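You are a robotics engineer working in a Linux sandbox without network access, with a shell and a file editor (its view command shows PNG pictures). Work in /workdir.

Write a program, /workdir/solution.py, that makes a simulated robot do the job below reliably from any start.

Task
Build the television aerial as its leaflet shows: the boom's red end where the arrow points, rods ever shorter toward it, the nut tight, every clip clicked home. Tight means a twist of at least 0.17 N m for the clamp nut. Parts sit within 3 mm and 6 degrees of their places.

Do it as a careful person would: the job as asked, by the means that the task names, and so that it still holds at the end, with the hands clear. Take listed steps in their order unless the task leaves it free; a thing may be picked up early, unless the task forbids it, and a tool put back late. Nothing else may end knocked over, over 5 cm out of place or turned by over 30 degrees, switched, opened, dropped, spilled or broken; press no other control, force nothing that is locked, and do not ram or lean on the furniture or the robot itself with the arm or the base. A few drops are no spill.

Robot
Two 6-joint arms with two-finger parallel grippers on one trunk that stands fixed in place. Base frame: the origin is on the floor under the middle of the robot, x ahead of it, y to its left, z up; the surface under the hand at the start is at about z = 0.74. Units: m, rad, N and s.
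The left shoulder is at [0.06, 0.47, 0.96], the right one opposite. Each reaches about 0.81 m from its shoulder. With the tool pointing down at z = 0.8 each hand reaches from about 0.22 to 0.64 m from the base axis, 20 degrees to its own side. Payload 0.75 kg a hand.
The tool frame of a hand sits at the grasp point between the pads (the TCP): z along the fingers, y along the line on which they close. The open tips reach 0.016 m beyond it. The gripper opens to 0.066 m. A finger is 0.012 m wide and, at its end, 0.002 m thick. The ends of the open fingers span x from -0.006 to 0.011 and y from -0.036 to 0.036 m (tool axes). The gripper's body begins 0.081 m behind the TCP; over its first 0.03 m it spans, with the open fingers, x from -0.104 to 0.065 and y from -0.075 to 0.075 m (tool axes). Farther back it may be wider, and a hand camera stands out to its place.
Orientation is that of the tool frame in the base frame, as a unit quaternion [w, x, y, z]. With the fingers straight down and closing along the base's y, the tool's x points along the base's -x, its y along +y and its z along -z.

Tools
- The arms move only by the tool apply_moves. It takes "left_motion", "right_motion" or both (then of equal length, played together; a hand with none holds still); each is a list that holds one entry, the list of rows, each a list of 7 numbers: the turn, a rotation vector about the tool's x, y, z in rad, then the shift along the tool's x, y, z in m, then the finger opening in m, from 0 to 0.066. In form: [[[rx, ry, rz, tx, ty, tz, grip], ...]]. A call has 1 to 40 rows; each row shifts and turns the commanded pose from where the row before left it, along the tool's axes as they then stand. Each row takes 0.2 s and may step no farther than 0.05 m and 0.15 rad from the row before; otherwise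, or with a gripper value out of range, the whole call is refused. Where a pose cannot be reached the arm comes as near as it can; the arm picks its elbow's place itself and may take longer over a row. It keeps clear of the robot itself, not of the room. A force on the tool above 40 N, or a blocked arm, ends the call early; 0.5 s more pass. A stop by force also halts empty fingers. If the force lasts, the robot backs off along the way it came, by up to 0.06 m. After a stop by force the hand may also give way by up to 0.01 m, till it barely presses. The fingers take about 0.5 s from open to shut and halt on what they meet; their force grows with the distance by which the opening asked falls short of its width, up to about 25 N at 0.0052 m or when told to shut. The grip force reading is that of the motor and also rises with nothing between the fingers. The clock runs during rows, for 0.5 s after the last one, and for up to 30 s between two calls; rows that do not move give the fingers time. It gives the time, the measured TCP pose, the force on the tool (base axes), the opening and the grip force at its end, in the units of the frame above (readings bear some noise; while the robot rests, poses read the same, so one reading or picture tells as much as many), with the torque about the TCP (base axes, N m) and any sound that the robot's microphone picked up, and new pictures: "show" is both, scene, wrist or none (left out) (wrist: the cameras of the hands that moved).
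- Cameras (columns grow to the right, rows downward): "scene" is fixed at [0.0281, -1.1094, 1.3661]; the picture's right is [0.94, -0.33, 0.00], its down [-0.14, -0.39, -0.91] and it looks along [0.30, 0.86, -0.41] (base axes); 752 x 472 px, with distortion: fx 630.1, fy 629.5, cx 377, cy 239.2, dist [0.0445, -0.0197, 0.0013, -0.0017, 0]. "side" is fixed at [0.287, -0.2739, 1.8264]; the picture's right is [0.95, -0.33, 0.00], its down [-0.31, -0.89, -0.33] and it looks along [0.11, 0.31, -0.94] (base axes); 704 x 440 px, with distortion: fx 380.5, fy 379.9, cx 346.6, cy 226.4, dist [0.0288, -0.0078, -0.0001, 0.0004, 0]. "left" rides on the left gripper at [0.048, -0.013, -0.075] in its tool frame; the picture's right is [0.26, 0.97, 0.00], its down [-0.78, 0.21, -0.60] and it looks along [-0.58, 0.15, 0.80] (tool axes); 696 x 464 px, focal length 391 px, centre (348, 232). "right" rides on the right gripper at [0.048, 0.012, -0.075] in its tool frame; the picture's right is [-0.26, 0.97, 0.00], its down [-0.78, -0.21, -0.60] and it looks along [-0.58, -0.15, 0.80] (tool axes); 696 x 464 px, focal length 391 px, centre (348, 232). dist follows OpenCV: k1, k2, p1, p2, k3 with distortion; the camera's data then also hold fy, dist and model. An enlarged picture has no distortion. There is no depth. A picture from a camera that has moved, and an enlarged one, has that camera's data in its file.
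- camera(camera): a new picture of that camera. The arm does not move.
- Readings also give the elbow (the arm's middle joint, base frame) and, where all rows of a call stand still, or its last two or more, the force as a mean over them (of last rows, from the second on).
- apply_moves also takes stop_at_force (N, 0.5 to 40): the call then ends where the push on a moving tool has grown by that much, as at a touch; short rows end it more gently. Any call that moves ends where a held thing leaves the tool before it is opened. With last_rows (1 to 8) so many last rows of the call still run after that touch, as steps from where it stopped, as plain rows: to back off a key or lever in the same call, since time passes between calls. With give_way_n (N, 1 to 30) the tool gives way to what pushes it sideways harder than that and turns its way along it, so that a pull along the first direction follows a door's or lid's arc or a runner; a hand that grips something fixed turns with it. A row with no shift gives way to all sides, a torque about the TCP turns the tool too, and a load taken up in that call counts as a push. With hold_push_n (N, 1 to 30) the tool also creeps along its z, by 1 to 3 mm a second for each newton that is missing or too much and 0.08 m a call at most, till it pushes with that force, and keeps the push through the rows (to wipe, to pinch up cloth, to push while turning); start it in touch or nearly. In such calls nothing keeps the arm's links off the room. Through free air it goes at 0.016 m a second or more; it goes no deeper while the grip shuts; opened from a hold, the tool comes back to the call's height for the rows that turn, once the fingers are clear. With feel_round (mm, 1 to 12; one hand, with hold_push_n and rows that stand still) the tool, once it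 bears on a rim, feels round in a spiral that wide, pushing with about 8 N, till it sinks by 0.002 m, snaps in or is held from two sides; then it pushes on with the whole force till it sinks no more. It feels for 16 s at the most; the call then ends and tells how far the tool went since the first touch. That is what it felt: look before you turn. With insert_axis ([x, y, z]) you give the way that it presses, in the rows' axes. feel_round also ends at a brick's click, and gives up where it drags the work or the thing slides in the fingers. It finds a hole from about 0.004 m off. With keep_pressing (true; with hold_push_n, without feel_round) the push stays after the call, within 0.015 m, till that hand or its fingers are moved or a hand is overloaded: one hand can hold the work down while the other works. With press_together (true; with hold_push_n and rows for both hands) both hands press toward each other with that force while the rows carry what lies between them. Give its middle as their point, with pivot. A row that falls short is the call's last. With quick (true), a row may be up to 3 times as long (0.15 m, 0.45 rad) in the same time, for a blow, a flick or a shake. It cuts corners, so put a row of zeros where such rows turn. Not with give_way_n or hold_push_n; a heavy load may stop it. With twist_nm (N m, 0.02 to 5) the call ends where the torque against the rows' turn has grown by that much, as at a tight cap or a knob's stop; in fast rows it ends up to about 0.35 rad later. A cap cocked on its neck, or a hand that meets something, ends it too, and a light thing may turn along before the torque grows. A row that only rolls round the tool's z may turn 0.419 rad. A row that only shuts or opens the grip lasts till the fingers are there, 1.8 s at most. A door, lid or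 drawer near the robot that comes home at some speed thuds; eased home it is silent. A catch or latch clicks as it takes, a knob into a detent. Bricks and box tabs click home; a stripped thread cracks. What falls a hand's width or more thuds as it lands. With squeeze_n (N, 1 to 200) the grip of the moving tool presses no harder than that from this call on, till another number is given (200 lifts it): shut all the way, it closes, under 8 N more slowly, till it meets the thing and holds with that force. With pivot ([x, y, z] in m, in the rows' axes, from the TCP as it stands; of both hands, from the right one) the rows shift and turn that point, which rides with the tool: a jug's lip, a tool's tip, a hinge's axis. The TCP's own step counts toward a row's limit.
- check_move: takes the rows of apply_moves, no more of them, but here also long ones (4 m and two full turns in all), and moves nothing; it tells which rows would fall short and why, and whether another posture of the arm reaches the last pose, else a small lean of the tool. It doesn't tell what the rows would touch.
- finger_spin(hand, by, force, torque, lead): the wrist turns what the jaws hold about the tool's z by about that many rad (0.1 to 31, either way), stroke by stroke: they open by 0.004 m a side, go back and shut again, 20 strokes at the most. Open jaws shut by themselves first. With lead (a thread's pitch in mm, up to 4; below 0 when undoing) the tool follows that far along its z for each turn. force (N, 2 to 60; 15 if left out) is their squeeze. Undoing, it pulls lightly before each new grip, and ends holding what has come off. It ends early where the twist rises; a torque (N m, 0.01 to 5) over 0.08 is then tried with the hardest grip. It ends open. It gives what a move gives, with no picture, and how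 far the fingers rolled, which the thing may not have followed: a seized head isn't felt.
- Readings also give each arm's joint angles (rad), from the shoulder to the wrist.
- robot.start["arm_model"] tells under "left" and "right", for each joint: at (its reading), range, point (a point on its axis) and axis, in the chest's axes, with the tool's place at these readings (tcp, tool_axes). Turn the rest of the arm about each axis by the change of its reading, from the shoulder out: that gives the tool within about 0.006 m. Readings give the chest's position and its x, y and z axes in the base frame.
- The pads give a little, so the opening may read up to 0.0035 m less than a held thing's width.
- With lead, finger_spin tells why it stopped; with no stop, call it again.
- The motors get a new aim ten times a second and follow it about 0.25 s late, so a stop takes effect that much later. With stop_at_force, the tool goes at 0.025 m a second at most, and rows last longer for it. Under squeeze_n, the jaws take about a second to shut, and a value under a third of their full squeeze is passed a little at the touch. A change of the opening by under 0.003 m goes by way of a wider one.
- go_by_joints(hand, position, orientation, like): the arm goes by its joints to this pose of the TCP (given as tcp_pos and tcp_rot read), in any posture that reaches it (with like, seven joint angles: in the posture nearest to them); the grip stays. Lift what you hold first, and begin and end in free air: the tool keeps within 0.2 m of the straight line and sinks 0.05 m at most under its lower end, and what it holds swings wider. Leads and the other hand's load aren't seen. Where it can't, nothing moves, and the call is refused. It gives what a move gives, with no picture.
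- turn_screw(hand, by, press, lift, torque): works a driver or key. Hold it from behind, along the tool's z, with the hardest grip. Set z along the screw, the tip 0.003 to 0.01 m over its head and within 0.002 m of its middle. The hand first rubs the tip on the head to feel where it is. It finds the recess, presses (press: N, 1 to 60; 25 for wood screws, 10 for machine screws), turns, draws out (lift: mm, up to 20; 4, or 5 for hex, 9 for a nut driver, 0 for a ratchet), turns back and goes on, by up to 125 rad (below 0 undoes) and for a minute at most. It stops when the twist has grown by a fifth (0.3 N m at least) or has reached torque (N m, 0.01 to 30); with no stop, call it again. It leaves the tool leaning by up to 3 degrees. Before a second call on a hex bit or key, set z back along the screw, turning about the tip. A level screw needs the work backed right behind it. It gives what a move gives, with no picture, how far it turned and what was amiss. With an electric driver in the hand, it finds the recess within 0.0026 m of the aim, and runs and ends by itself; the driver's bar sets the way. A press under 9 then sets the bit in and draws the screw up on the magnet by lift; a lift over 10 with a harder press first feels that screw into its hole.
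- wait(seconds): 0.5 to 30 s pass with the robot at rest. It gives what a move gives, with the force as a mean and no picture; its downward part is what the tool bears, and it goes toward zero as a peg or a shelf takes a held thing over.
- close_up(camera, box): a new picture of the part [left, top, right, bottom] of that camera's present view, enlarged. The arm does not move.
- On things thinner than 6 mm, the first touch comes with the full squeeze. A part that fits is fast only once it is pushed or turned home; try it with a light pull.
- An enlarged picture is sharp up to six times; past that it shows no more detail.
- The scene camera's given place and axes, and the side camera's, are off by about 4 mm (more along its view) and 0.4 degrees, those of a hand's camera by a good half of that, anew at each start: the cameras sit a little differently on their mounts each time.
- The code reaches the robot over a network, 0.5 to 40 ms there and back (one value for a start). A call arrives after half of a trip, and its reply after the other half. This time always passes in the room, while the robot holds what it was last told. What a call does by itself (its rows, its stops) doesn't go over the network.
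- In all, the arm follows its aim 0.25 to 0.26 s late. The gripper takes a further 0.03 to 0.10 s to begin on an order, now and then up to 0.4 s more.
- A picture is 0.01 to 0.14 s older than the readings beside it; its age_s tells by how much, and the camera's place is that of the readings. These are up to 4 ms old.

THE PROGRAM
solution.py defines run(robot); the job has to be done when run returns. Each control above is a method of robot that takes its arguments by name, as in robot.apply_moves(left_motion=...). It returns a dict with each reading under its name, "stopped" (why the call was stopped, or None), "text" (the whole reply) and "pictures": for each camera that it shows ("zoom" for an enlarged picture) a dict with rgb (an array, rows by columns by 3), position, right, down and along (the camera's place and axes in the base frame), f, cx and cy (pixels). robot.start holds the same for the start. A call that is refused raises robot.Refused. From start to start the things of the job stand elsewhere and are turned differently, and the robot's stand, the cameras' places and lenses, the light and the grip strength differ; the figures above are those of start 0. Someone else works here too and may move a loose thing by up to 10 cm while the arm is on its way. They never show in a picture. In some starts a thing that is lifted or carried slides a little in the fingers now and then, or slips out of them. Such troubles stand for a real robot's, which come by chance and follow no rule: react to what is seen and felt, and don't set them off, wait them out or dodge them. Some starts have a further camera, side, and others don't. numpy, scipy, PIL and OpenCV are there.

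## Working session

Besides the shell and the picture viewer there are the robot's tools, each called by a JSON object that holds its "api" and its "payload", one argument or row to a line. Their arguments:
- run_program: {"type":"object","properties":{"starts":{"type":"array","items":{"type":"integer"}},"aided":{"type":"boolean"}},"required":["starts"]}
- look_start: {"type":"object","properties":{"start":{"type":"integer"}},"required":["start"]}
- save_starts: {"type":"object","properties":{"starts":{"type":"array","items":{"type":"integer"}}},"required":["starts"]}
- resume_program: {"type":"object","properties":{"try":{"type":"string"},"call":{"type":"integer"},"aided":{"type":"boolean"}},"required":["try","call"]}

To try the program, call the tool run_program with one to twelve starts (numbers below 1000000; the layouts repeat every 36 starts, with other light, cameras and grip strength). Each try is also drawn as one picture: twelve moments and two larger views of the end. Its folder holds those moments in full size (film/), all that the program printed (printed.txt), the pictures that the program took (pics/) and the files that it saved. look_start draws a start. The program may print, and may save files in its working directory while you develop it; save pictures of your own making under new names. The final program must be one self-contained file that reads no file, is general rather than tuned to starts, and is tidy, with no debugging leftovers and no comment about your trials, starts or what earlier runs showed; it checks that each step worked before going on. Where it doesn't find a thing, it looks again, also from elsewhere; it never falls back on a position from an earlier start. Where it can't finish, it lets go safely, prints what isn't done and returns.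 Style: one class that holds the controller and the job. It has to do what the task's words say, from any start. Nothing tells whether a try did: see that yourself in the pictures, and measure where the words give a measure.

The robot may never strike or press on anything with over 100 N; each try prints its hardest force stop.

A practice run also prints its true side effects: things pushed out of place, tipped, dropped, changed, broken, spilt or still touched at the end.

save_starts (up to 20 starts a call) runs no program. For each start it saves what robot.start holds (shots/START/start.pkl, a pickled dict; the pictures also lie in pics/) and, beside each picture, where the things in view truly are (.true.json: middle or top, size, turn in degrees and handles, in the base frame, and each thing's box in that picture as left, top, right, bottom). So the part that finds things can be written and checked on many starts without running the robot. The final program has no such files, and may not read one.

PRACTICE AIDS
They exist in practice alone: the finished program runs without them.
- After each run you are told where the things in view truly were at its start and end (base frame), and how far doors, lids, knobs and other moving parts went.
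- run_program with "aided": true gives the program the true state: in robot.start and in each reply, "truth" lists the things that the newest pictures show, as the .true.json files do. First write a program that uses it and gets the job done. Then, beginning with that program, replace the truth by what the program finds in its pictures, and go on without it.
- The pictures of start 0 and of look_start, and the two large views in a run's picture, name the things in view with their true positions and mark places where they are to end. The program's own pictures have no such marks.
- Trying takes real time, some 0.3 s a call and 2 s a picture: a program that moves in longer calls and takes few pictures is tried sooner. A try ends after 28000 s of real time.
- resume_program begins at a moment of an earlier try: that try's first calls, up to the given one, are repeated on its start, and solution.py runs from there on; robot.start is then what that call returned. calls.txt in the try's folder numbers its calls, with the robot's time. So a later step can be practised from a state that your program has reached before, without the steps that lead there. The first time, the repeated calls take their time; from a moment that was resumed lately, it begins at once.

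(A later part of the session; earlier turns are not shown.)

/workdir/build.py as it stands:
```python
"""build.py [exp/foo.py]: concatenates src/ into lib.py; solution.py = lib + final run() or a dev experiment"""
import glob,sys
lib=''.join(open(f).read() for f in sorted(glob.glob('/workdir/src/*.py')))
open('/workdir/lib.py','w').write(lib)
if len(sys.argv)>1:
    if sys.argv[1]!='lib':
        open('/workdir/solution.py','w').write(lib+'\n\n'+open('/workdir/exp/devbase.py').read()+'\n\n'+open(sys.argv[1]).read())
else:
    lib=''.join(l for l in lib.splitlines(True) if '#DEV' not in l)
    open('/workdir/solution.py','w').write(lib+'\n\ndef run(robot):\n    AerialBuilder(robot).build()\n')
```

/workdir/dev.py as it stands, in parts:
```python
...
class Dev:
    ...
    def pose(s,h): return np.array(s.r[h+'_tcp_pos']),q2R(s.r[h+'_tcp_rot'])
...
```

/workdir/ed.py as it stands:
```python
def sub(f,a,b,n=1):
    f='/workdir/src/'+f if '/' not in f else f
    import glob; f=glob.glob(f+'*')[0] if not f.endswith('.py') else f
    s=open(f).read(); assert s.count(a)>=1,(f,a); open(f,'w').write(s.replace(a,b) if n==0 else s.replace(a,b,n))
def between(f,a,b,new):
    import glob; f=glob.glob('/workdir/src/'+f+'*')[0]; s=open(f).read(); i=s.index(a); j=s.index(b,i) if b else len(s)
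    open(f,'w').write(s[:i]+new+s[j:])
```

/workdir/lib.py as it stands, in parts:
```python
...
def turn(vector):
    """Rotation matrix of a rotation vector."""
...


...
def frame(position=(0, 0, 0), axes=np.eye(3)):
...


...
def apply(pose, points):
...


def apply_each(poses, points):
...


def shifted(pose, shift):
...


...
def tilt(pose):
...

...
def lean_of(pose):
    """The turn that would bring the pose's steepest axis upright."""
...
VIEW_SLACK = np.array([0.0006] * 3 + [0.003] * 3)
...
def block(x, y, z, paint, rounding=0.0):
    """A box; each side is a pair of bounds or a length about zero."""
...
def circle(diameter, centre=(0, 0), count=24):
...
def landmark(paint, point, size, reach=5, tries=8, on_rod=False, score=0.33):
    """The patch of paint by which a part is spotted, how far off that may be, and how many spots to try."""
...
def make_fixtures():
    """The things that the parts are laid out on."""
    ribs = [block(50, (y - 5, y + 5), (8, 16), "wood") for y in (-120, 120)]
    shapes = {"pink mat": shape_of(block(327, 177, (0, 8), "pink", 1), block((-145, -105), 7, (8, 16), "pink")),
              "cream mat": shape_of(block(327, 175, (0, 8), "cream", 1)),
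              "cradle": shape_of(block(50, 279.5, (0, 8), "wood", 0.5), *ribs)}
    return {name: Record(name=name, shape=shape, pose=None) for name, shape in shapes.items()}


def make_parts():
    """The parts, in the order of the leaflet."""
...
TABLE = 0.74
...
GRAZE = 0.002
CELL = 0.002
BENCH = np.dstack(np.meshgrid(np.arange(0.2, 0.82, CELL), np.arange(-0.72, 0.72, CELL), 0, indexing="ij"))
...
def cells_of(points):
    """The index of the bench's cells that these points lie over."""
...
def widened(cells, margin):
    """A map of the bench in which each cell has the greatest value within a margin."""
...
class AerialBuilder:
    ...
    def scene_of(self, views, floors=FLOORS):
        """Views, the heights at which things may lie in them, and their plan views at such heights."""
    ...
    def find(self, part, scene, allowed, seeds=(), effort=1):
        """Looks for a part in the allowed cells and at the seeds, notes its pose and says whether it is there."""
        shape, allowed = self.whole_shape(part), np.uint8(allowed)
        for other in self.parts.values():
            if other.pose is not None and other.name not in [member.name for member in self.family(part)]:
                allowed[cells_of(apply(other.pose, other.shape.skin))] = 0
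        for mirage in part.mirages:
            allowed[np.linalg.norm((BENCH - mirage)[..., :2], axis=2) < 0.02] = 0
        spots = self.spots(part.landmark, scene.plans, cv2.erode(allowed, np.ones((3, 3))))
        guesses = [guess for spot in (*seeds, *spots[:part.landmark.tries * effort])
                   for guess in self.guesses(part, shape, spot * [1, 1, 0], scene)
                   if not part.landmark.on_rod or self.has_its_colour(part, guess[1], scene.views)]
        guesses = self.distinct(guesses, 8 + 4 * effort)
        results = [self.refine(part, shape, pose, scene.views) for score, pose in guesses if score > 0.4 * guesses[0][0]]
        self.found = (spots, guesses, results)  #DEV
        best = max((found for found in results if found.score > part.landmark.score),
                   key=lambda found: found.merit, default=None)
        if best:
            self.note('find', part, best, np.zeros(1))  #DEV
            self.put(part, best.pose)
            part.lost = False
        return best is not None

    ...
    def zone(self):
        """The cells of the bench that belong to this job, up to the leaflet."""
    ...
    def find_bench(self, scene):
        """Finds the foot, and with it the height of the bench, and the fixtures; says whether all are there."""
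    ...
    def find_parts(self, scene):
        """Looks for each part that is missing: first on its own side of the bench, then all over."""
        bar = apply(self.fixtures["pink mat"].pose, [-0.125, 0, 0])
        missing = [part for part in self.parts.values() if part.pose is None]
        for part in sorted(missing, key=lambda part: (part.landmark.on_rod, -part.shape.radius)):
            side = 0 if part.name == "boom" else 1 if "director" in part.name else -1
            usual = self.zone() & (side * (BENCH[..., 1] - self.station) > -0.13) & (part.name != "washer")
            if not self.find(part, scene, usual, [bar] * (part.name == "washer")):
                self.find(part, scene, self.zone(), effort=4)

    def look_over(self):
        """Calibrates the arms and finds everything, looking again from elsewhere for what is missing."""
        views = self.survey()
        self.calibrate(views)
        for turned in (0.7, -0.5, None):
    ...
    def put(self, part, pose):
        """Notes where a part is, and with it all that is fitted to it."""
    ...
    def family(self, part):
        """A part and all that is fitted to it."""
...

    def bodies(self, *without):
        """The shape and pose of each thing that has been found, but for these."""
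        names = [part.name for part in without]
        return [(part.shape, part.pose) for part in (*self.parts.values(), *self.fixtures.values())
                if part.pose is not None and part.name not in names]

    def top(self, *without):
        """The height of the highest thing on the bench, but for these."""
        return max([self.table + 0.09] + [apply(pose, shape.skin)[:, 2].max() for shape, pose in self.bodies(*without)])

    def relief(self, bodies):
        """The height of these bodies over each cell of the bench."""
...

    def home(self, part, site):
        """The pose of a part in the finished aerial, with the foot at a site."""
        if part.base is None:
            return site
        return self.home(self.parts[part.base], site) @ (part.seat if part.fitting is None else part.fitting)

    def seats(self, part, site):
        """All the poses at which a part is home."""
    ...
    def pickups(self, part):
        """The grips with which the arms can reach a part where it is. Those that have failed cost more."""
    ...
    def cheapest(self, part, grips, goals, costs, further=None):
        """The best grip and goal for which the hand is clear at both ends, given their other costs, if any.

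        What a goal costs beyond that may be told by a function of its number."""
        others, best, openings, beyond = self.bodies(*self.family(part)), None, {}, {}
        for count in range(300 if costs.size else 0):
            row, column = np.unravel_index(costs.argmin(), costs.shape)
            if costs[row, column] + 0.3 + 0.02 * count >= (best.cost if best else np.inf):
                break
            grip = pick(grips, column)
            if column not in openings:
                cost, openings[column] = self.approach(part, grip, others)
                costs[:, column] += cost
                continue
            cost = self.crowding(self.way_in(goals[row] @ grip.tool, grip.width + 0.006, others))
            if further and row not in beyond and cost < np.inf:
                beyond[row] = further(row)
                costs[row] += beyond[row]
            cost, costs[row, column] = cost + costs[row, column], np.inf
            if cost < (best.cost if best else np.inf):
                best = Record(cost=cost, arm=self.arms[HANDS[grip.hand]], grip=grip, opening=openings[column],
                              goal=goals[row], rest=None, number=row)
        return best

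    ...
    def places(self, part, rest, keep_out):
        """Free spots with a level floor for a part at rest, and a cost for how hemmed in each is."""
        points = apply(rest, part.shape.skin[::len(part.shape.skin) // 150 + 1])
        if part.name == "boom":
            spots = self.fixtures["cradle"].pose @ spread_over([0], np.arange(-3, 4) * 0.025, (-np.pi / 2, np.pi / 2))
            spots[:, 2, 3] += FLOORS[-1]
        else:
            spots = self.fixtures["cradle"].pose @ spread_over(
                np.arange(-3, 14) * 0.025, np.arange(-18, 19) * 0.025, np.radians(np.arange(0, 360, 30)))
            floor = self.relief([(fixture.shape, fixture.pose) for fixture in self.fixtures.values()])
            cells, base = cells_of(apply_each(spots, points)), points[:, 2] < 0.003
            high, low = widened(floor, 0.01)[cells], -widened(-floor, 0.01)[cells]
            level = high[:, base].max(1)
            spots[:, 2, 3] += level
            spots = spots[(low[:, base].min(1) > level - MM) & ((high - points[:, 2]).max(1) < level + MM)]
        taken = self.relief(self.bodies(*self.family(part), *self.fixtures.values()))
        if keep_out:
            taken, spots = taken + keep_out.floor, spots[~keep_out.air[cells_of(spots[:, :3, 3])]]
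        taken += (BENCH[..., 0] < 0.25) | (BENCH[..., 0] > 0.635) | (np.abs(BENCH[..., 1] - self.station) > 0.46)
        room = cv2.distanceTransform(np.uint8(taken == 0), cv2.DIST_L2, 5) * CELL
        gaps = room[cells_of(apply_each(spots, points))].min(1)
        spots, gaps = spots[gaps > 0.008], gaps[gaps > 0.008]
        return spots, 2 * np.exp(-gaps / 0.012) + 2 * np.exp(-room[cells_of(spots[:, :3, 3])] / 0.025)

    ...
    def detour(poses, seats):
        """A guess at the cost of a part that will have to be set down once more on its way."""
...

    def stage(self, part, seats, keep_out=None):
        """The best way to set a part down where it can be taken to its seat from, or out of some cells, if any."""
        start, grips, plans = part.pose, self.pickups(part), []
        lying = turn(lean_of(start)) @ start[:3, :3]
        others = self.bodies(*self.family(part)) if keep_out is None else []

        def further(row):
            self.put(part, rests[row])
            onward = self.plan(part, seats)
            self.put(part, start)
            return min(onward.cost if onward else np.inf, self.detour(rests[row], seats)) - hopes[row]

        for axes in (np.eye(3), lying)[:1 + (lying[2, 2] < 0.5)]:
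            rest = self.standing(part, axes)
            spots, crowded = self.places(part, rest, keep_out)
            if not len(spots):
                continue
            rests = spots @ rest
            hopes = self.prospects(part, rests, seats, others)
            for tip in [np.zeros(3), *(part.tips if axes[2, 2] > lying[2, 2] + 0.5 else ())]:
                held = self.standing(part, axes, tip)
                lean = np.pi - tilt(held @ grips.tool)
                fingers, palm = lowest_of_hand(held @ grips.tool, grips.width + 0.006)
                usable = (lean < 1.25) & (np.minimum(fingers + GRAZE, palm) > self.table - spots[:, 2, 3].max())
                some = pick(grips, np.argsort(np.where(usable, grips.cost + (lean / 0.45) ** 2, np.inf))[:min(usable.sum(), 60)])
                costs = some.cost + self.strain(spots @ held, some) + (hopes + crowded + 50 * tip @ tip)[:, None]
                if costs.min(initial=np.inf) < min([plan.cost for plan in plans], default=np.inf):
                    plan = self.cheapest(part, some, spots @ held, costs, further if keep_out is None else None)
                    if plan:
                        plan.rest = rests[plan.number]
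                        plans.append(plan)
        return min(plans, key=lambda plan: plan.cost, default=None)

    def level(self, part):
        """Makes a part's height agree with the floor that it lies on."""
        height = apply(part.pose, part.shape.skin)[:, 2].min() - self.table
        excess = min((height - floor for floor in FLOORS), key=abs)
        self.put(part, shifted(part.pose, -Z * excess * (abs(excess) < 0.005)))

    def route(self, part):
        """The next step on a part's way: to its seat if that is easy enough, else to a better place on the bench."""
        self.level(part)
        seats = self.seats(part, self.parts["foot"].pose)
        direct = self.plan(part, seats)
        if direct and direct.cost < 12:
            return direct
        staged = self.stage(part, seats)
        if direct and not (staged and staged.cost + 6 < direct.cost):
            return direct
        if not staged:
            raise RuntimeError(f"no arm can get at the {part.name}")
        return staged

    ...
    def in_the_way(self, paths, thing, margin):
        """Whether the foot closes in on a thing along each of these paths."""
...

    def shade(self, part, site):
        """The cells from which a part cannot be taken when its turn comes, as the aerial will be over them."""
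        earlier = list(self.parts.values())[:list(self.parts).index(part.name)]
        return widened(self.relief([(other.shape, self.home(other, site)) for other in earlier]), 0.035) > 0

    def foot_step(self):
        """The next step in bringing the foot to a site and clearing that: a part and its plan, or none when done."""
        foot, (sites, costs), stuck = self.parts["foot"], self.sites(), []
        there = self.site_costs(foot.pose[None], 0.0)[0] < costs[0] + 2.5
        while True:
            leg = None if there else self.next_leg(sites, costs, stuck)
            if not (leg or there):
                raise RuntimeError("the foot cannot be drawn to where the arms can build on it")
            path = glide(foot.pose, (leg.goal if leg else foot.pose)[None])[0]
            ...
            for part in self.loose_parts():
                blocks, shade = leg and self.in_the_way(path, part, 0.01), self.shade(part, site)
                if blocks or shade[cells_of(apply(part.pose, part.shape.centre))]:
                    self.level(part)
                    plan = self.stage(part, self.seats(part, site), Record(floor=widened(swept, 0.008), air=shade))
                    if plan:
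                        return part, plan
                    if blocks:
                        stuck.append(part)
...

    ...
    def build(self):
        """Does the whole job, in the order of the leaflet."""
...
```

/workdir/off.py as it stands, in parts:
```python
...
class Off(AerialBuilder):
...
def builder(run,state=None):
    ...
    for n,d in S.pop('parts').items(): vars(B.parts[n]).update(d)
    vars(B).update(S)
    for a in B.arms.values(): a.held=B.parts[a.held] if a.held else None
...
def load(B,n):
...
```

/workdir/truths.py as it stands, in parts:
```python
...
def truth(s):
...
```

View /workdir/tmp/plan16.png

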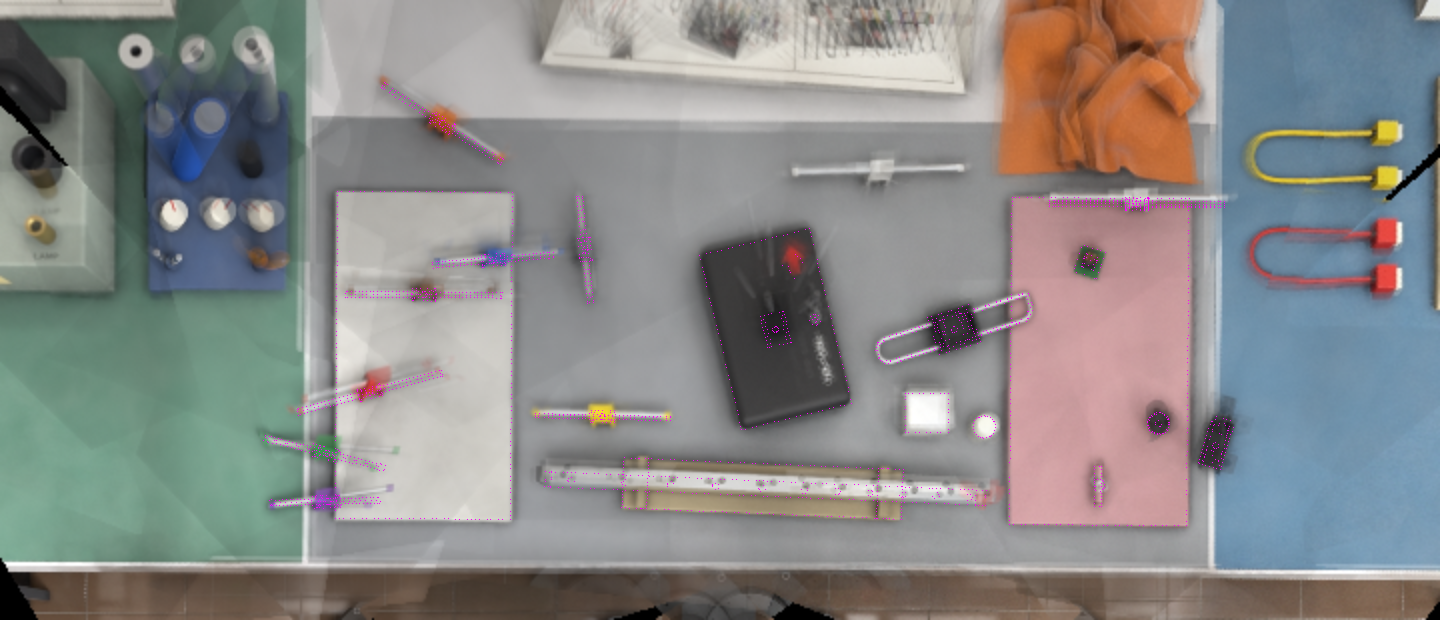

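```bash
cd /workdir && export OMP_NUM_THREADS=1; python3 - <<'E'
from ed import *
sub('57','''        best = max((found for found in results if found.score > part.landmark.score),
                   key=lambda found: found.merit, default=None)
''','''        others = [apply(pose, other.centre) for other, pose in self.bodies(*self.family(part), *self.fixtures.values())]
        best = max((found for found in results if found.score > part.landmark.score and all(
            np.linalg.norm(apply(found.pose, part.shape.centre) - centre) > 0.01 for centre in others)),
            key=lambda found: found.merit, default=None)
''')
between('60','    def bodies(','    def top(','''    def bodies(self, *without):
        """The shape and pose of each thing that has been found, but for these. The fixtures may be grazed."""
        names = [part.name for part in without]
        return [(thing.shape, shifted(thing.pose, -Z * GRAZE * (thing.name in self.fixtures)))
                for thing in (*self.parts.values(), *self.fixtures.values())
                if thing.pose is not None and thing.name not in names]

''')
sub('60','''    def home(self''','''    def floors(self, points, margin):
        """The least and the greatest height of the floor within a margin of each point."""
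        floor = self.relief([(fixture.shape, fixture.pose) for fixture in self.fixtures.values()])
        return -widened(-floor, margin)[cells_of(points)], widened(floor, margin)[cells_of(points)]

    def home(self''')
sub('60','''            floor = self.relief([(fixture.shape, fixture.pose) for fixture in self.fixtures.values()])
            cells, base = cells_of(apply_each(spots, points)), points[:, 2] < 0.003
            high, low = widened(floor, 0.01)[cells], -widened(-floor, 0.01)[cells]
''','''            (low, high), base = self.floors(apply_each(spots, points), 0.01), points[:, 2] < 0.003
''')
between('60','''        height = apply(part.pose, part.shape.skin)[:, 2].min() - self.table''','    def route(','''        points = apply(part.pose, part.shape.skin)
        most, least = (points[:, 2] - self.table - self.floors(points, 0.004)).min(1)
        excess = np.clip(0, least, most)
        self.put(part, shifted(part.pose, -Z * excess * (abs(excess) < 0.009)))

''')
sub('58','''                self.find(part, scene, self.zone(), effort=4)

''','''                self.find(part, scene, self.zone(), effort=4)
        washer, mat = self.parts["washer"], self.fixtures["pink mat"]
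        if washer.pose is not None and np.linalg.norm((washer.pose[:3, 3] - bar)[:2]) < 0.005:
            mat.pose = shifted(mat.pose, (washer.pose[:3, 3] - bar) * [1, 1, 0])

''')
sub('58','[-0.125, 0, 0]','[-0.124, 0, 0]'); sub('10','block((-145, -105), 7,','block((-144, -104), 7,')
E
python3 build.py lib
cat > tfind.py <<'E'
from off import *
from truths import truth
NAMES={'foot':'aerial foot','boom':'aerial boom','knob':'gain knob','nut':'clamp nut','dipole':'folded dipole','balun':'balun board','cover':'dipole cover','bracket':'reflector bracket'}
def mid(p): return apply(p.pose,p.shape.centre)
def survey_of(s):
    r=f'runs/033_start{s}'; r=r if os.path.isdir(r) else f'runs/018_start{s}'
    B=Off.__new__(Off); B.run=r; B.parts=make_parts(); B.fixtures=make_fixtures(); B.arms=pickle.load(open(r+'/state.pkl','rb'))['arms']; B.table=TABLE; B.station=0.
    V=[load(B,n) for n in range(len(glob.glob(r+'/views/*.png')))]; return B,V
def test(s):
    B,V=survey_of(s); T=truth(s); out=[]; t0=time.time(); F={}
    B.note=lambda what,p,f,st: F.__setitem__(p.name,f)
    sc=B.scene_of(V); assert B.find_bench(sc); B.find_parts(sc); off=mid(B.parts['foot'])-T['aerial foot']['centre']
    for n,p in B.parts.items():
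        tr=T.get(NAMES.get(n,n))
        if p.pose is None: out.append(n+' MISSING'); continue
        err=np.linalg.norm(mid(p)-off-tr['centre'])*1e3 if tr else -1; dt=np.degrees(tilt(p.pose))-tr['tilt'] if tr else 0
        if err>12 or abs(dt)>5 or F[n].score<p.landmark.score*1.15 or (not tr and tilt(p.pose)>.1): out.append(f"{n}: err {err:.1f} tilt {np.degrees(tilt(p.pose)):.0f}({dt:+.0f}) score {F[n].score:.2f};")
    print(s,'t %.0f'%(time.time()-t0),' '.join(out),flush=True)
    pic=np.uint8(np.clip(sc.plans[0].picture,0,255))[...,::-1].copy(); pic=cv2.resize(pic,None,fx=2,fy=2)
    for sh,po in B.bodies():
        for c in (apply(po,sh.skin)[::3,:2]-BENCH[0,0,:2])/CELL*2: cv2.circle(pic,(int(c[1]+1),int(c[0]+1)),0,(255,0,255))
    cv2.imwrite(f'tmp/plan{s}.png',pic[::-1,::-1]); pickle.dump((B.table,{n:p.pose for n,p in {**B.parts,**B.fixtures}.items()}),open(f'tmp/found{s}.pkl','wb'))
    return B,V
if __name__=='__main__':
    for s in sys.argv[1:]: test(int(s))
E
cat > exp/devbase.py <<'E'
import pickle, time, os, traceback
np.set_printoptions(precision=1, suppress=True, linewidth=220)
MUTABLE = ('pose', 'fitting', 'lost', 'spoiled', 'mirages')
class Dev(AerialBuilder):
    def __init__(self, robot, state=None):
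        self.logf = open('log.txt', 'w'); self.nview = 0; self.t0 = time.time(); self.truth = {}; self.nfit = 0; self.restored = state is not None
        for d in ('views', 'fits', 'states'): os.makedirs(d, exist_ok=True)
        if state is None: return super().__init__(robot)
        self.robot = robot; self.heard = ''; self.parts = make_parts()
        S = pickle.load(open(state, 'rb')); self.fixtures = make_fixtures()
        for n, d in S.pop('parts').items(): vars(self.parts[n]).update(d)
        for n, p in S.pop('fixtures').items(): self.fixtures[n].pose = p
        vars(self).update(S)
        for a in self.arms.values(): a.held = self.parts[a.held] if a.held else None
        self.read(robot.start)
    def look_over(self):
        if not self.restored:
            super().look_over(); self.save('found'); self.say('MISSING', [n for n, p in self.parts.items() if p.pose is None])
    def save(self, tag=''):
        S = {k: getattr(self, k) for k in ('table', 'station', 'tight', 'heard')}
        S['arms'] = {h: Record(**{**vars(a), 'held': a.held.name if a.held else None}) for h, a in self.arms.items()}
        S['parts'] = {n: {k: getattr(p, k) for k in MUTABLE} for n, p in self.parts.items()}
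        S['fixtures'] = {n: f.pose for n, f in self.fixtures.items()}
        pickle.dump(S, open('states/%d.pkl' % self.robot._n, 'wb')); pickle.dump(S, open('state.pkl', 'wb')); self.say('SAVED', tag, 'real', int(time.time() - self.t0), 'cpu', int(time.process_time()))
    def seat(self, part, plan):
        super().seat(part, plan); self.save('DONE ' + part.name)
    def say(self, *a):
        print('[%s c%d]' % (self.reply.get('time_s'), self.robot._n), *[('%.3g' % x if isinstance(x, float) else x) for x in a], file=self.logf, flush=True)
    def fit(self, shape, pose, views, weight, around=(), reaches=(9, 5, 3), slack=VIEW_SLACK):
        found = super().fit(shape, pose, views, weight, around, reaches, slack)
        found.last = (pose, [getattr(v, 'n', -1) for v in views], weight, reaches, slack)
        return found
    def note(self, what, part, found, step):
        pickle.dump((what, part.name, {n: (p.pose, p.fitting) for n, p in self.parts.items()}, found.last, found), open('fits/%d.pkl' % self.nfit, 'wb'))
        self.say(' f%d' % self.nfit, what, part.name, 'v', found.last[1][-2:], '%.2f of %d' % (found.met[-1] / (found.shown[-1] + 8) if what != 'find' else found.score, found.shown[-1]), step * 1e3); self.nfit += 1
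    def read(self, reply):
        super().read(reply)
        with open('readings.txt', 'a') as f:
            for h, a in self.arms.items():
                if not a.parked: print('c%d' % self.robot._n, reply['time_s'], h[0], a.tool[:3, 3] * 1e3, 'F', np.array(reply[h + '_ft_force']), 'T', np.array(reply[h + '_wrist_torque']) * 100, 'q', np.degrees(a.joints), 'w %.1f %.0f' % (a.width * 1e3, reply[h + '_finger_force']), file=f)
        for t in reply.get('truth', []): self.truth[t['name']] = t
        extra = [l for l in reply['text'].split('\n') if not l.startswith(('left_', 'right_', 'time_s', 'chest', 'stops so far')) and 'joints allow' not in l]
        if extra or reply['stopped']: self.say('   ROBOT', extra or reply['stopped'])
    def view_of(self, arm, picture):
        v = super().view_of(arm, picture); v.n = self.nview; self.nview += 1
        cv2.imwrite('views/%03d.png' % v.n, v.rgb[..., ::-1], [cv2.IMWRITE_PNG_COMPRESSION, 1])
        pickle.dump(dict(hand=arm.hand, joints=v.joints, width=v.width, f=v.f, centre=v.centre, call=self.robot._n), open('views/%03d.pkl' % v.n, 'wb'))
        return v
def at(x, y, z, d): return frame([x, y, z], turn(Z * np.radians(d)))
def whole(robot, state=None):
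    B = Dev(robot, state)
    try: B.build()
    except Exception: B.say(traceback.format_exc()); print('CRASH')
    B.save('end')
E
cat > exp/full.py <<'E'
def run(robot): whole(robot)
E
python3 - <<'E'
from ed import *
sub('/workdir/off.py','''    vars(B).update(S)''','''    for n,p in S.pop('fixtures',{}).items(): B.fixtures[n].pose=p if isinstance(p,np.ndarray) else None
    vars(B).update(S)''')
E
df -h /workdir | tail -1; du -sh runs
(python3 tfind.py 1 3 4 5 6 7 8 9 10 > tmp/p1.txt 2>&1 & python3 tfind.py 2 11 12 13 14 15 16 17 18 19 > tmp/p2.txt 2>&1; wait); cat tmp/p1.txt tmp/p2.txt
```

```text
/dev/vda        252G  3.1G   79G   4% /
1.4G	runs
1 t 25 
3 t 26 
4 t 30 
5 t 24 
6 t 32 
7 t 29 
8 t 32 
9 t 38 
10 t 37 
2 t 31 
11 t 26 
12 t 29 
13 t 24 
14 t 26 bracket: err -1.0 tilt 94(+0) score 0.58;
15 t 24 
16 t 31 
17 t 38 
18 t 39 
19 t 36 
```

```bash
cd /workdir && export OMP_NUM_THREADS=1; (python3 tplan.py 1 2 3 4 5 6 7 8 9 10 > tmp/p1.txt 2>&1 & python3 tplan.py 11 12 13 14 15 16 17 18 19 > tmp/p2.txt 2>&1; wait); cat tmp/p1.txt tmp/p2.txt | sed 's/ \(red\|brown\):l[0-4]([0-9,]*)->[-0-9,]*//g'; python3 build.py exp/full.py
```

```text
1 18s st 59 site 390 -50 85 foot 458 50 -158 | cover:r0(0,0)->362,-332,-91 balun:r1(16,8)->289,-231,179 foot:l2(15,15)->390,-50,85 | 7s | blue:l42(0,0)->469,116,-161 blue:l12(31,54)->448,342,89 bracket:l10(38,38)->269,95,89
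2 15s st 15 site 430 -100 90 foot 508 45 -89 | dipole:r1(0,0)->510,-311,-180 purple:l0(0,0)->481,364,-60 nut:r0(0,0)->385,-261,120 foot:l26(15,15)->460,127,90 foot:l4(30,30)->430,-80,90 | 10s | blue:l10(30,30)->482,239,90
3 13s st -83 site 400 -70 90 foot 494 -81 -86 | boom:r1(1,0)->296,-169,88 grey:l1(8,8)->358,129,88 balun:r0(0,0)->362,-397,-2 foot:r2(8,8)->420,-90,90 | 8s | orange:l8(30,30) blue:l12(50,50)->463,250,-122
4 12s st -89 site 445 -110 85 foot 534 -67 177 | high:r1(0,0)->299,-37,171 yellow:l3(8,8)->294,90,-9 balun:r0(2,0)->397,-382,51 nut:r1(15,15)->540,-277,-69 foot:r3(23,22)->445,-120,85 | 7s | orange:l6(30,30)->348,-45,-9 bracket:r11(30,30)
5 15s st 12 site 425 -90 85 foot 518 11 -85 | purple:l1(0,0)->585,377,5 cover:r0(0,0)->462,-285,-55 knob:r1(0,0)->418,-364,-175 foot:r28(30,30)->460,-54,45 cover:r0(0,0)->489,-308,95 foot:r1(8,8)->440,-100,85 | 11s | nut:r9(53,38) orange:l5(21,21)->314,4,5
6 14s st -85 site 425 -90 85 foot 546 -102 -22 | cover:r0(0,0)->412,-383,28 nut:r1(0,0)->467,-260,118 foot:r2(15,15)->425,-90,85 | 5s | red:l11(30,54)->324,-30,178 green:l13(30,30) purple:l45(12,12)->503,89,-155 purple:l14(33,55)->357,194,-122
7 11s st 108 site 405 -30 85 foot 557 73 44 | balun:r1(15,15)->352,-292,-92 knob:r2(0,0)->404,-218,178 foot:l2(23,22)->405,-30,85 | 5s | red:l9(30,30) brown:l5(22,20)->311,35,178 grey:l13(54,54)->445,381,-122
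8 10s st -150 site 410 -80 90 foot 571 -199 50 | dipole:r0(0,0)->512,-477,-150 orange:r2(8,8)->386,-353,150 foot:r1(7,8)->410,-100,90 | 7s | green:l8(30,30) blue:l9(38,38) purple:l12(37,38) grey:l10(42,42)->382,222,-90
9 10s st 6 site 415 -80 85 foot 550 21 165 | high:r0(0,0)->525,-277,-154 dipole:r1(8,8)->326,-262,146 foot:l4(30,30)->415,-70,85 | 4s | brown:l18(40,40)->321,14,176 blue:l4(20,20)->447,356,-94 bracket:r13(30,30)->418,-369,-4
10 18s st -87 site 430 -100 90 foot 555 -70 4 | boom:r1(2,0)->331,-136,-91 balun:r0(0,0)->555,-263,-121 knob:r1(0,0)->404,-287,29 nut:r0(0,0)->479,-288,-1 foot:r4(23,22)->430,-130,90 | 9s | orange:l7(31,31)->332,-11,149 yellow:l10(37,38) blue:l28(37,57)->510,237,119
11 13s st 6 site 425 -90 90 foot 605 -98 -87 | bracket:r0(0,0)->419,-386,33 cover:r41(45,45)->545,47,-27 balun:r1(0,0)->344,-390,-177 nut:r0(0,0)->337,-265,-147 foot:r6(30,30)->425,-130,85 | 8s | boom:r27(0,52)->323,10,93 orange:l9(41,41)->322,9,-177 ERR no arm can get at the cover
12 14s st 21 site 420 -80 85 foot 586 -95 -40 | boom:l2(1,0)->324,25,88 bracket:r1(0,0)->435,-354,118 balun:r1(7,8)->337,-276,-92 foot:r3(23,22)->420,-90,85 | 5s | nut:r13(30,60) green:l7(25,25)->511,343,178
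13 10s st -39 site 430 -100 90 foot 550 7 137 | low:r1(0,0)->435,-364,-30 nut:r0(0,0)->461,-439,30 foot:r4(30,30)->430,-100,90 | 4s | orange:l2(0,0)->333,36,0 blue:l16(30,30)->531,312,30 bracket:r6(30,30)->335,-339,90
14 17s st 109 site 425 -30 85 foot 568 129 3 | boom:l28(7,53)->330,34,90 high:r1(0,0)->354,-291,-120 cover:r5(30,30)->553,-191,90 balun:r1(0,0)->454,-291,-60 knob:r3(8,7)->403,-191,-60 nut:r2(0,0)->454,-241,30 foot:l3(22,22)->425,-30,85 | 11s | red:l11(37,38) bracket:r8(41,46)->504,-266,0
15 13s st 5 site 435 -100 90 foot 553 -15 -69 | boom:r1(1,0)->335,-50,91 bracket:r1(0,0)->287,-176,-89 balun:r1(0,0)->466,-398,1 nut:r1(8,7)->389,-299,151 foot:r21(30,30)->440,-147,90 | 7s | orange:l11(25,25)->335,-25,1 yellow:l2(0,0)->334,25,1 blue:l8(21,21)->333,50,1
16 12s st -43 site 430 -90 85 foot 490 -57 14 | dipole:r0(0,0)->467,-375,-2 yellow:l2(0,0)->284,33,178 cover:r0(0,0)->393,-346,178 foot:r2(15,15)->435,-110,90 | 6s | orange:l6(30,30)->331,-19,178 high:r9(30,30)->415,-422,88
17 9s st 4 site 425 -90 85 foot 551 46 91 | boom:r1(0,0)->329,-57,-94 bracket:r0(0,0)->437,-339,-94 nut:r1(0,0)->387,-336,116 foot:l5(30,30)->425,-80,85 | 6s |
18 10s st -95 site 415 -80 85 foot 479 -252 8 | orange:l3(8,8)->276,53,-5 grey:r5(12,12)->305,100,175 foot:r0(0,0)->415,-80,85 | 6s |
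19 9s st 4 site 420 -90 90 foot 573 74 30 | high:r1(7,8)->284,-304,4 bracket:r1(15,15)->357,-274,-176 balun:r1(0,0)->440,-394,-56 foot:l7(37,38)->425,-70,85 | 5s |
```

```bash
cd /workdir && export OMP_NUM_THREADS=1; python3 - <<'E'
from ed import *
between('60','    def stage(','        for axes in (np.eye(3), lying)','''    def outlook(self, part, seats, supposed):
        """What it would cost to bring a part to its seat, if the parts were at the poses supposed."""
        actual = {name: self.parts[name].pose for name in supposed}
        for name, pose in supposed.items():
            self.parts[name].pose = pose
        plan, cost = self.plan(part, seats), self.detour(part.pose, seats)
        if not plan:
            grips = self.pickups(part)
            plan_in_place = self.cheapest(part, grips, part.pose[None], grips.cost[None].copy())
            cost += plan_in_place.cost if plan_in_place else np.inf
        for name, pose in actual.items():
            self.parts[name].pose = pose
        return min(plan.cost, cost) if plan else cost

    def stage(self, part, seats, keep_out=None):
        """The best way to set a part down where it can be taken to its seat from, if any.

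        It can be kept out of cells on the floor and in the air, and be placed with a view to the future."""
        grips, plans = self.pickups(part), []
        lying = turn(lean_of(part.pose)) @ part.pose[:3, :3]
        future = keep_out.future if keep_out else {}
        others = [] if keep_out else self.bodies(*self.family(part))

        def further(row):
            return self.outlook(part, seats, {**future, part.name: rests[row]}) - hopes[row]

''')
sub('60','further if keep_out is None else None','further')
between('65','    def shade(','    def foot_step','''    def keep_out(self, part, site, swept):
        """Where a part should not lie: in the foot's way, or under what will have been built when its turn comes."""
        earlier = list(self.parts.values())[:list(self.parts).index(part.name)]
        future = {other.name: self.home(other, site) for other in earlier}
        built = self.relief([(other.shape, future[other.name]) for other in earlier])
        return Record(floor=widened(swept, 0.008), air=widened(built, 0.035) > 0, future=future)

''')
sub('65','''                blocks, shade = leg and self.in_the_way(path, part, 0.01), self.shade(part, site)
                if blocks or shade[cells_of(apply(part.pose, part.shape.centre))]:
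                    self.level(part)
                    plan = self.stage(part, self.seats(part, site), Record(floor=widened(swept, 0.008), air=shade))
''','''                blocks, keep_out = leg and self.in_the_way(path, part, 0.01), self.keep_out(part, site, swept)
                if blocks or keep_out.air[cells_of(apply(part.pose, part.shape.centre))]:
                    self.level(part)
                    plan = self.stage(part, self.seats(part, site), keep_out)
''')
E
python3 build.py lib; (python3 tplan.py 1 2 4 5 > tmp/p1.txt 2>&1 & python3 tplan.py 11 13 14 17 > tmp/p2.txt 2>&1; wait); cat tmp/p1.txt tmp/p2.txt | sed 's/ \(red\|brown\):l[0-4]([0-9,]*)->[-0-9,]*//g'; python3 build.py exp/full.py
```

```text
1 22s st 59 site 390 -50 85 foot 458 50 -158 | cover:r0(0,0)->362,-332,-91 balun:r2(16,8)->289,-231,-91 foot:l2(15,15)->390,-50,85 | 8s | blue:l44(0,0)->469,116,-161 blue:l12(31,54)->448,342,89 bracket:l10(38,38)->269,95,89
2 16s st 15 site 430 -100 90 foot 508 45 -89 | dipole:r1(0,0)->510,-311,-180 purple:l1(0,0)->481,364,-60 nut:r0(0,0)->385,-261,120 foot:l26(15,15)->460,127,90 foot:l4(30,30)->430,-80,90 | 11s | blue:l10(30,30)->482,239,90
4 14s st -89 site 445 -110 85 foot 534 -67 177 | high:r1(0,0)->357,-477,111 yellow:l2(8,8)->303,-13,-9 balun:r1(2,0)->397,-382,51 nut:r1(15,15)->540,-277,-69 foot:r3(23,22)->445,-120,85 | 9s | orange:l6(30,30)->345,-70,-9 bracket:r11(30,30)
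5 21s st 12 site 425 -90 85 foot 518 11 -85 | purple:l1(0,0)->585,377,5 cover:r0(0,0)->487,-283,5 knob:r2(0,0)->418,-364,-175 foot:r28(30,30)->460,-54,45 cover:r1(0,0)->489,-308,125 foot:r1(8,8)->440,-100,85 | 16s | nut:r9(53,38) orange:l5(21,21)->314,4,5
11 10s st 6 site 425 -90 90 foot 605 -98 -87 | bracket:r1(0,0)->369,-389,3 cover:r1(0,0)->444,-384,3 balun:r2(0,0)->324,-40,3 nut:r1(0,0)->337,-265,-147 foot:r6(30,30)->425,-130,85 | 9s | ERR no arm can get at the boom
13 24s st -39 site 430 -100 90 foot 550 7 137 | low:r3(0,0)->436,-389,-30 nut:r1(0,0)->385,-339,0 foot:r4(30,30)->430,-100,90 | 19s | orange:l2(0,0)->333,36,0 blue:l16(30,30)->531,312,30 bracket:r6(30,30)->335,-339,90
14 129s st 109 site 425 -30 85 foot 568 129 3 | boom:l29(7,53)->330,34,90 high:r2(0,0)->278,-117,-180 cover:r5(30,30)->553,-191,90 balun:r1(0,0)->429,-291,-90 knob:r5(8,7)->403,-191,-60 nut:r2(0,0)->354,-291,120 foot:l3(22,22)->425,-30,85 | 126s | red:l11(37,38) bracket:r8(41,46)->504,-266,0
17 8s st 4 site 425 -90 85 foot 551 46 91 | boom:r2(0,0)->329,-57,-94 bracket:r0(0,0)->437,-339,-94 nut:r1(0,0)->387,-336,-154 foot:l5(30,30)->425,-80,85 | 5s |
```

```bash
cd /workdir && export OMP_NUM_THREADS=1; python3 - <<'E'
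from ed import *
sub('60','''                beyond[row] = further(row)
                costs[row] += beyond[row]
''','''                beyond.add(row)
                more = further(row)
                costs[np.linalg.norm(goals[:, :3, 3] - goals[row, :3, 3], axis=1) < 0.03] += 0.2 * np.clip(more, 0, 10)
                costs[row] += more
''')
sub('60','None, {}, {}','None, {}, set()')
sub('60','0.3 + 0.02 * count >=','0.3 + 0.02 * count + 0.05 * len(beyond) ** 2 >=')
sub('65','''                if blocks or keep_out.air[cells_of(apply(part.pose, part.shape.centre))]:
''','''                needs_cradle = part.name == "boom" and tilt(part.pose) > 0.8
                if blocks or needs_cradle or keep_out.air[cells_of(apply(part.pose, part.shape.centre))]:
''')
E
python3 build.py lib; (python3 tplan.py 11 13 > tmp/p1.txt 2>&1 & python3 tplan.py 14 5 > tmp/p2.txt 2>&1; wait); cat tmp/p1.txt tmp/p2.txt | sed 's/ \(red\|brown\):l[0-4]([0-9,]*)->[-0-9,]*//g'; python3 build.py exp/full.py
```

```text
11 10s st 6 site 425 -90 90 foot 605 -98 -87 | boom:r28(0,52)->325,-15,93 bracket:r1(0,0)->369,-389,3 cover:r1(0,0)->444,-384,3 balun:r2(0,0)->284,-218,-87 nut:r1(0,0)->363,-289,-177 foot:r6(30,30)->425,-130,85 | 7s | orange:l9(41,41)->322,9,-177
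13 8s st -39 site 430 -100 90 foot 550 7 137 | low:r4(0,0)->411,-389,-150 nut:r1(0,0)->460,-364,0 foot:r4(30,30)->430,-100,90 | 4s | orange:l2(0,0)->333,36,0 blue:l16(30,30)->531,312,30 bracket:r6(30,30)->510,-363,-30
14 19s st 109 site 425 -30 85 foot 568 129 3 | boom:l29(7,53)->330,34,90 high:r2(0,0)->278,-117,-180 cover:r5(30,30)->553,-191,90 balun:r1(0,0)->429,-291,-90 knob:r5(8,7)->403,-191,-60 nut:r2(0,0)->354,-291,120 foot:l3(22,22)->425,-30,85 | 16s | red:l11(37,38) bracket:r8(41,46)->504,-266,0
5 11s st 12 site 425 -90 85 foot 518 11 -85 | purple:l2(0,0)->585,377,5 cover:r0(0,0)->418,-364,155 knob:r2(0,0)->435,-262,95 foot:r28(30,30)->460,-54,45 foot:r1(8,8)->440,-100,85 | 8s | nut:r9(53,38) orange:l5(21,21)->314,4,5
```

{"api": "run_program", "payload": {
  "starts": [0,2,13,17]
}}

```text
start 0: the program ran to its end; ended at 269 s after 113 calls; force stops 0; side effects: none; picture: runs/034_start0/film.png
truly, at the start (base frame, m): aerial foot middle [0.565, 0.042, 0.784], turned 86.0 degrees; aerial boom middle [0.315, 0.055, 0.763], turned -88.0 degrees; washer middle [0.335, -0.278, 0.757], turned -90.0 degrees; balun board middle [0.313, -0.242, 0.756], turned -56.0 degrees; clamp nut middle [0.491, -0.288, 0.756], turned 9.0 degrees; gain knob middle [0.298, -0.356, 0.756], turned 52.0 degrees; brown director middle [0.512, 0.383, 0.758], turned 14.0 degrees; red director middle [0.377, 0.239, 0.75], turned 0.0 degrees; orange director middle [0.712, 0.349, 0.75], turned 117.0 degrees; yellow director middle [0.336, 0.475, 0.758], turned 174.0 degrees; green director middle [0.454, 0.423, 0.758], turned 10.0 degrees; blue director middle [0.676, 0.458, 0.75], turned 78.0 degrees; purple director middle [0.378, 0.398, 0.758],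 turned 0.0 degrees; grey director middle [0.585, 0.237, 0.75], turned -8.0 degrees; folded dipole middle [0.581, -0.12, 0.75], turned 85.0 degrees; dipole cover middle [0.368, -0.367, 0.758], turned -60.0 degrees
truly, at the end (base frame, m): aerial foot middle [0.417, -0.075, 0.784], turned 81.0 degrees; aerial boom middle [0.418, -0.072, 0.807], turned 80.0 degrees; washer middle [0.335, -0.278, 0.757], turned -90.0 degrees; balun board middle [0.508, -0.332, 0.756], turned 93.0 degrees; clamp nut middle [0.491, -0.288, 0.756], turned 9.0 degrees; gain knob middle [0.457, -0.082, 0.773], turned 161.0 degrees; brown director middle [0.512, 0.383, 0.758], turned 14.0 degrees; red director middle [0.377, 0.239, 0.75], turned 0.0 degrees; orange director middle [0.712, 0.349, 0.75], turned 117.0 degrees; yellow director middle [0.336, 0.475, 0.758], turned 174.0 degrees; green director middle [0.454, 0.423, 0.758], turned 10.0 degrees; blue director middle [0.676, 0.458, 0.75], turned 78.0 degrees; purple director middle [0.378, 0.398, 0.758], turned 0.0 degrees; grey director middle [0.585, 0.237, 0.75], turned -8.0 degrees; folded dipole middle [0.429, -0.286, 0.758], turned 3.0 degrees; dipole cover middle [0.368, -0.367, 0.758], turned -60.0 degrees
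Stopped: no arm can get at the washer
Not done: washer, nut, red director, brown director, orange director, yellow director, green director, blue director, purple director, grey director, dipole, balun, cover, bracket, low reflector, high reflector, tightening the nut

start 2: the simulator could not run this start; take another

start 13: the program ran to its end; ended at 3072 s after 1610 calls; force stops 0; side effects: none; picture: runs/034_start13/film.png
truly, at the start (base frame, m): aerial foot middle [0.546, 0.005, 0.784], turned 136.0 degrees; aerial boom middle [0.33, -0.043, 0.763], turned -90.0 degrees; washer middle [0.335, -0.378, 0.757], turned -90.0 degrees; balun board middle [0.288, -0.339, 0.754], turned 178.0 degrees; clamp nut middle [0.397, -0.247, 0.748], turned 99.0 degrees; gain knob middle [0.612, -0.499, 0.748], turned -167.0 degrees; brown director middle [0.569, 0.157, 0.75], turned -95.0 degrees; red director middle [0.4, 0.298, 0.758], turned 0.0 degrees; orange director middle [0.565, 0.36, 0.758], turned 61.0 degrees; yellow director middle [0.32, 0.298, 0.758], turned 0.0 degrees; green director middle [0.48, 0.298, 0.758], turned 0.0 degrees; blue director middle [0.709, 0.211, 0.75], turned -76.0 degrees; purple director middle [0.364, 0.235, 0.758], turned -8.0 degrees; grey director middle [0.44, 0.298, 0.758], turned 0.0 degrees; folded dipole middle [0.524, -0.35, 0.758], turned 175.0 degrees; dipole cover middle [0.325, -0.496, 0.75], turned -176.0 degrees
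truly, at the end (base frame, m): aerial foot middle [0.426, -0.124, 0.784], turned 75.0 degrees; aerial boom middle [0.427, -0.121, 0.807], turned 75.0 degrees; balun board middle [0.288, -0.339, 0.753], turned -180.0 degrees; clamp nut middle [0.426, -0.124, 0.83], turned 173.0 degrees; gain knob middle [0.465, -0.134, 0.773], turned -150.0 degrees; brown director middle [0.569, 0.157, 0.75], turned -95.0 degrees; red director middle [0.4, 0.298, 0.758], turned 0.0 degrees; orange director middle [0.565, 0.36, 0.758], turned 61.0 degrees; yellow director middle [0.32, 0.298, 0.758], turned 0.0 degrees; green director middle [0.48, 0.298, 0.758], turned 0.0 degrees; blue director middle [0.709, 0.211, 0.75], turned -76.0 degrees; purple director middle [0.364, 0.235, 0.758], turned -8.0 degrees; grey director middle [0.44, 0.298, 0.758], turned 0.0 degrees; folded dipole middle [0.524, -0.35, 0.758], turned 175.0 degrees; dipole cover middle [0.325, -0.496, 0.75], turned -176.0 degrees; reflector bracket middle [0.653, -0.216, 0.775], turned -126.0 degrees
Stopped: the fingers did not close on the nut
Not done: red director, brown director, orange director, yellow director, green director, blue director, purple director, grey director, dipole, balun, cover, bracket, low reflector, high reflector, tightening the nut

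start 17: the program ran to its end; ended at 2908 s after 1472 calls; force stops 0; side effects: none; picture: runs/034_start17/film.png
truly, at the start (base frame, m): aerial foot middle [0.546, 0.051, 0.784], turned 92.0 degrees; aerial boom middle [0.339, 0.001, 0.763], turned 95.0 degrees; washer middle [0.332, -0.334, 0.757], turned -94.0 degrees; balun board middle [0.323, -0.399, 0.756], turned 33.0 degrees; clamp nut middle [0.405, -0.142, 0.748], turned -45.0 degrees; gain knob middle [0.296, -0.339, 0.756], turned 80.0 degrees; brown director middle [0.598, 0.195, 0.75], turned -75.0 degrees; red director middle [0.413, 0.358, 0.758], turned 1.0 degrees; orange director middle [0.57, 0.375, 0.758], turned -179.0 degrees; yellow director middle [0.348, 0.416, 0.758], turned 12.0 degrees; green director middle [0.456, 0.41, 0.758], turned -174.0 degrees; blue director middle [0.697, 0.39, 0.75], turned -53.0 degrees; purple director middle [0.407, 0.185, 0.75], turned 9.0 degrees; grey director middle [0.33, 0.291, 0.758], turned 45.0 degrees; folded dipole middle [0.513, -0.272, 0.758], turned 178.0 degrees; dipole cover middle [0.592, -0.178, 0.75], turned 25.0 degrees
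truly, at the end (base frame, m): aerial foot middle [0.403, -0.135, 0.784], turned 57.0 degrees; aerial boom middle [0.405, -0.132, 0.807], turned 57.0 degrees; balun board middle [0.323, -0.399, 0.756], turned 33.0 degrees; clamp nut middle [0.403, -0.135, 0.829], turned 128.0 degrees; gain knob middle [0.437, -0.157, 0.773], turned -166.0 degrees; brown director middle [0.598, 0.195, 0.75], turned -75.0 degrees; red director middle [0.413, 0.358, 0.758], turned 1.0 degrees; orange director middle [0.57, 0.375, 0.758], turned -179.0 degrees; yellow director middle [0.348, 0.416, 0.758], turned 12.0 degrees; green director middle [0.456, 0.41, 0.758], turned -174.0 degrees; blue director middle [0.697, 0.39, 0.75], turned -53.0 degrees; purple director middle [0.407, 0.185, 0.75], turned 9.0 degrees; grey director middle [0.33, 0.291, 0.758], turned 45.0 degrees; folded dipole middle [0.513, -0.272, 0.758], turned 178.0 degrees; dipole cover middle [0.592, -0.178, 0.75], turned 25.0 degrees; reflector bracket middle [0.438, -0.359, 0.783], turned 177.0 degrees
Stopped: the fingers did not close on the nut
Not done: red director, brown director, orange director, yellow director, green director, blue director, purple director, grey director, dipole, balun, cover, bracket, low reflector, high reflector, tightening the nut
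```

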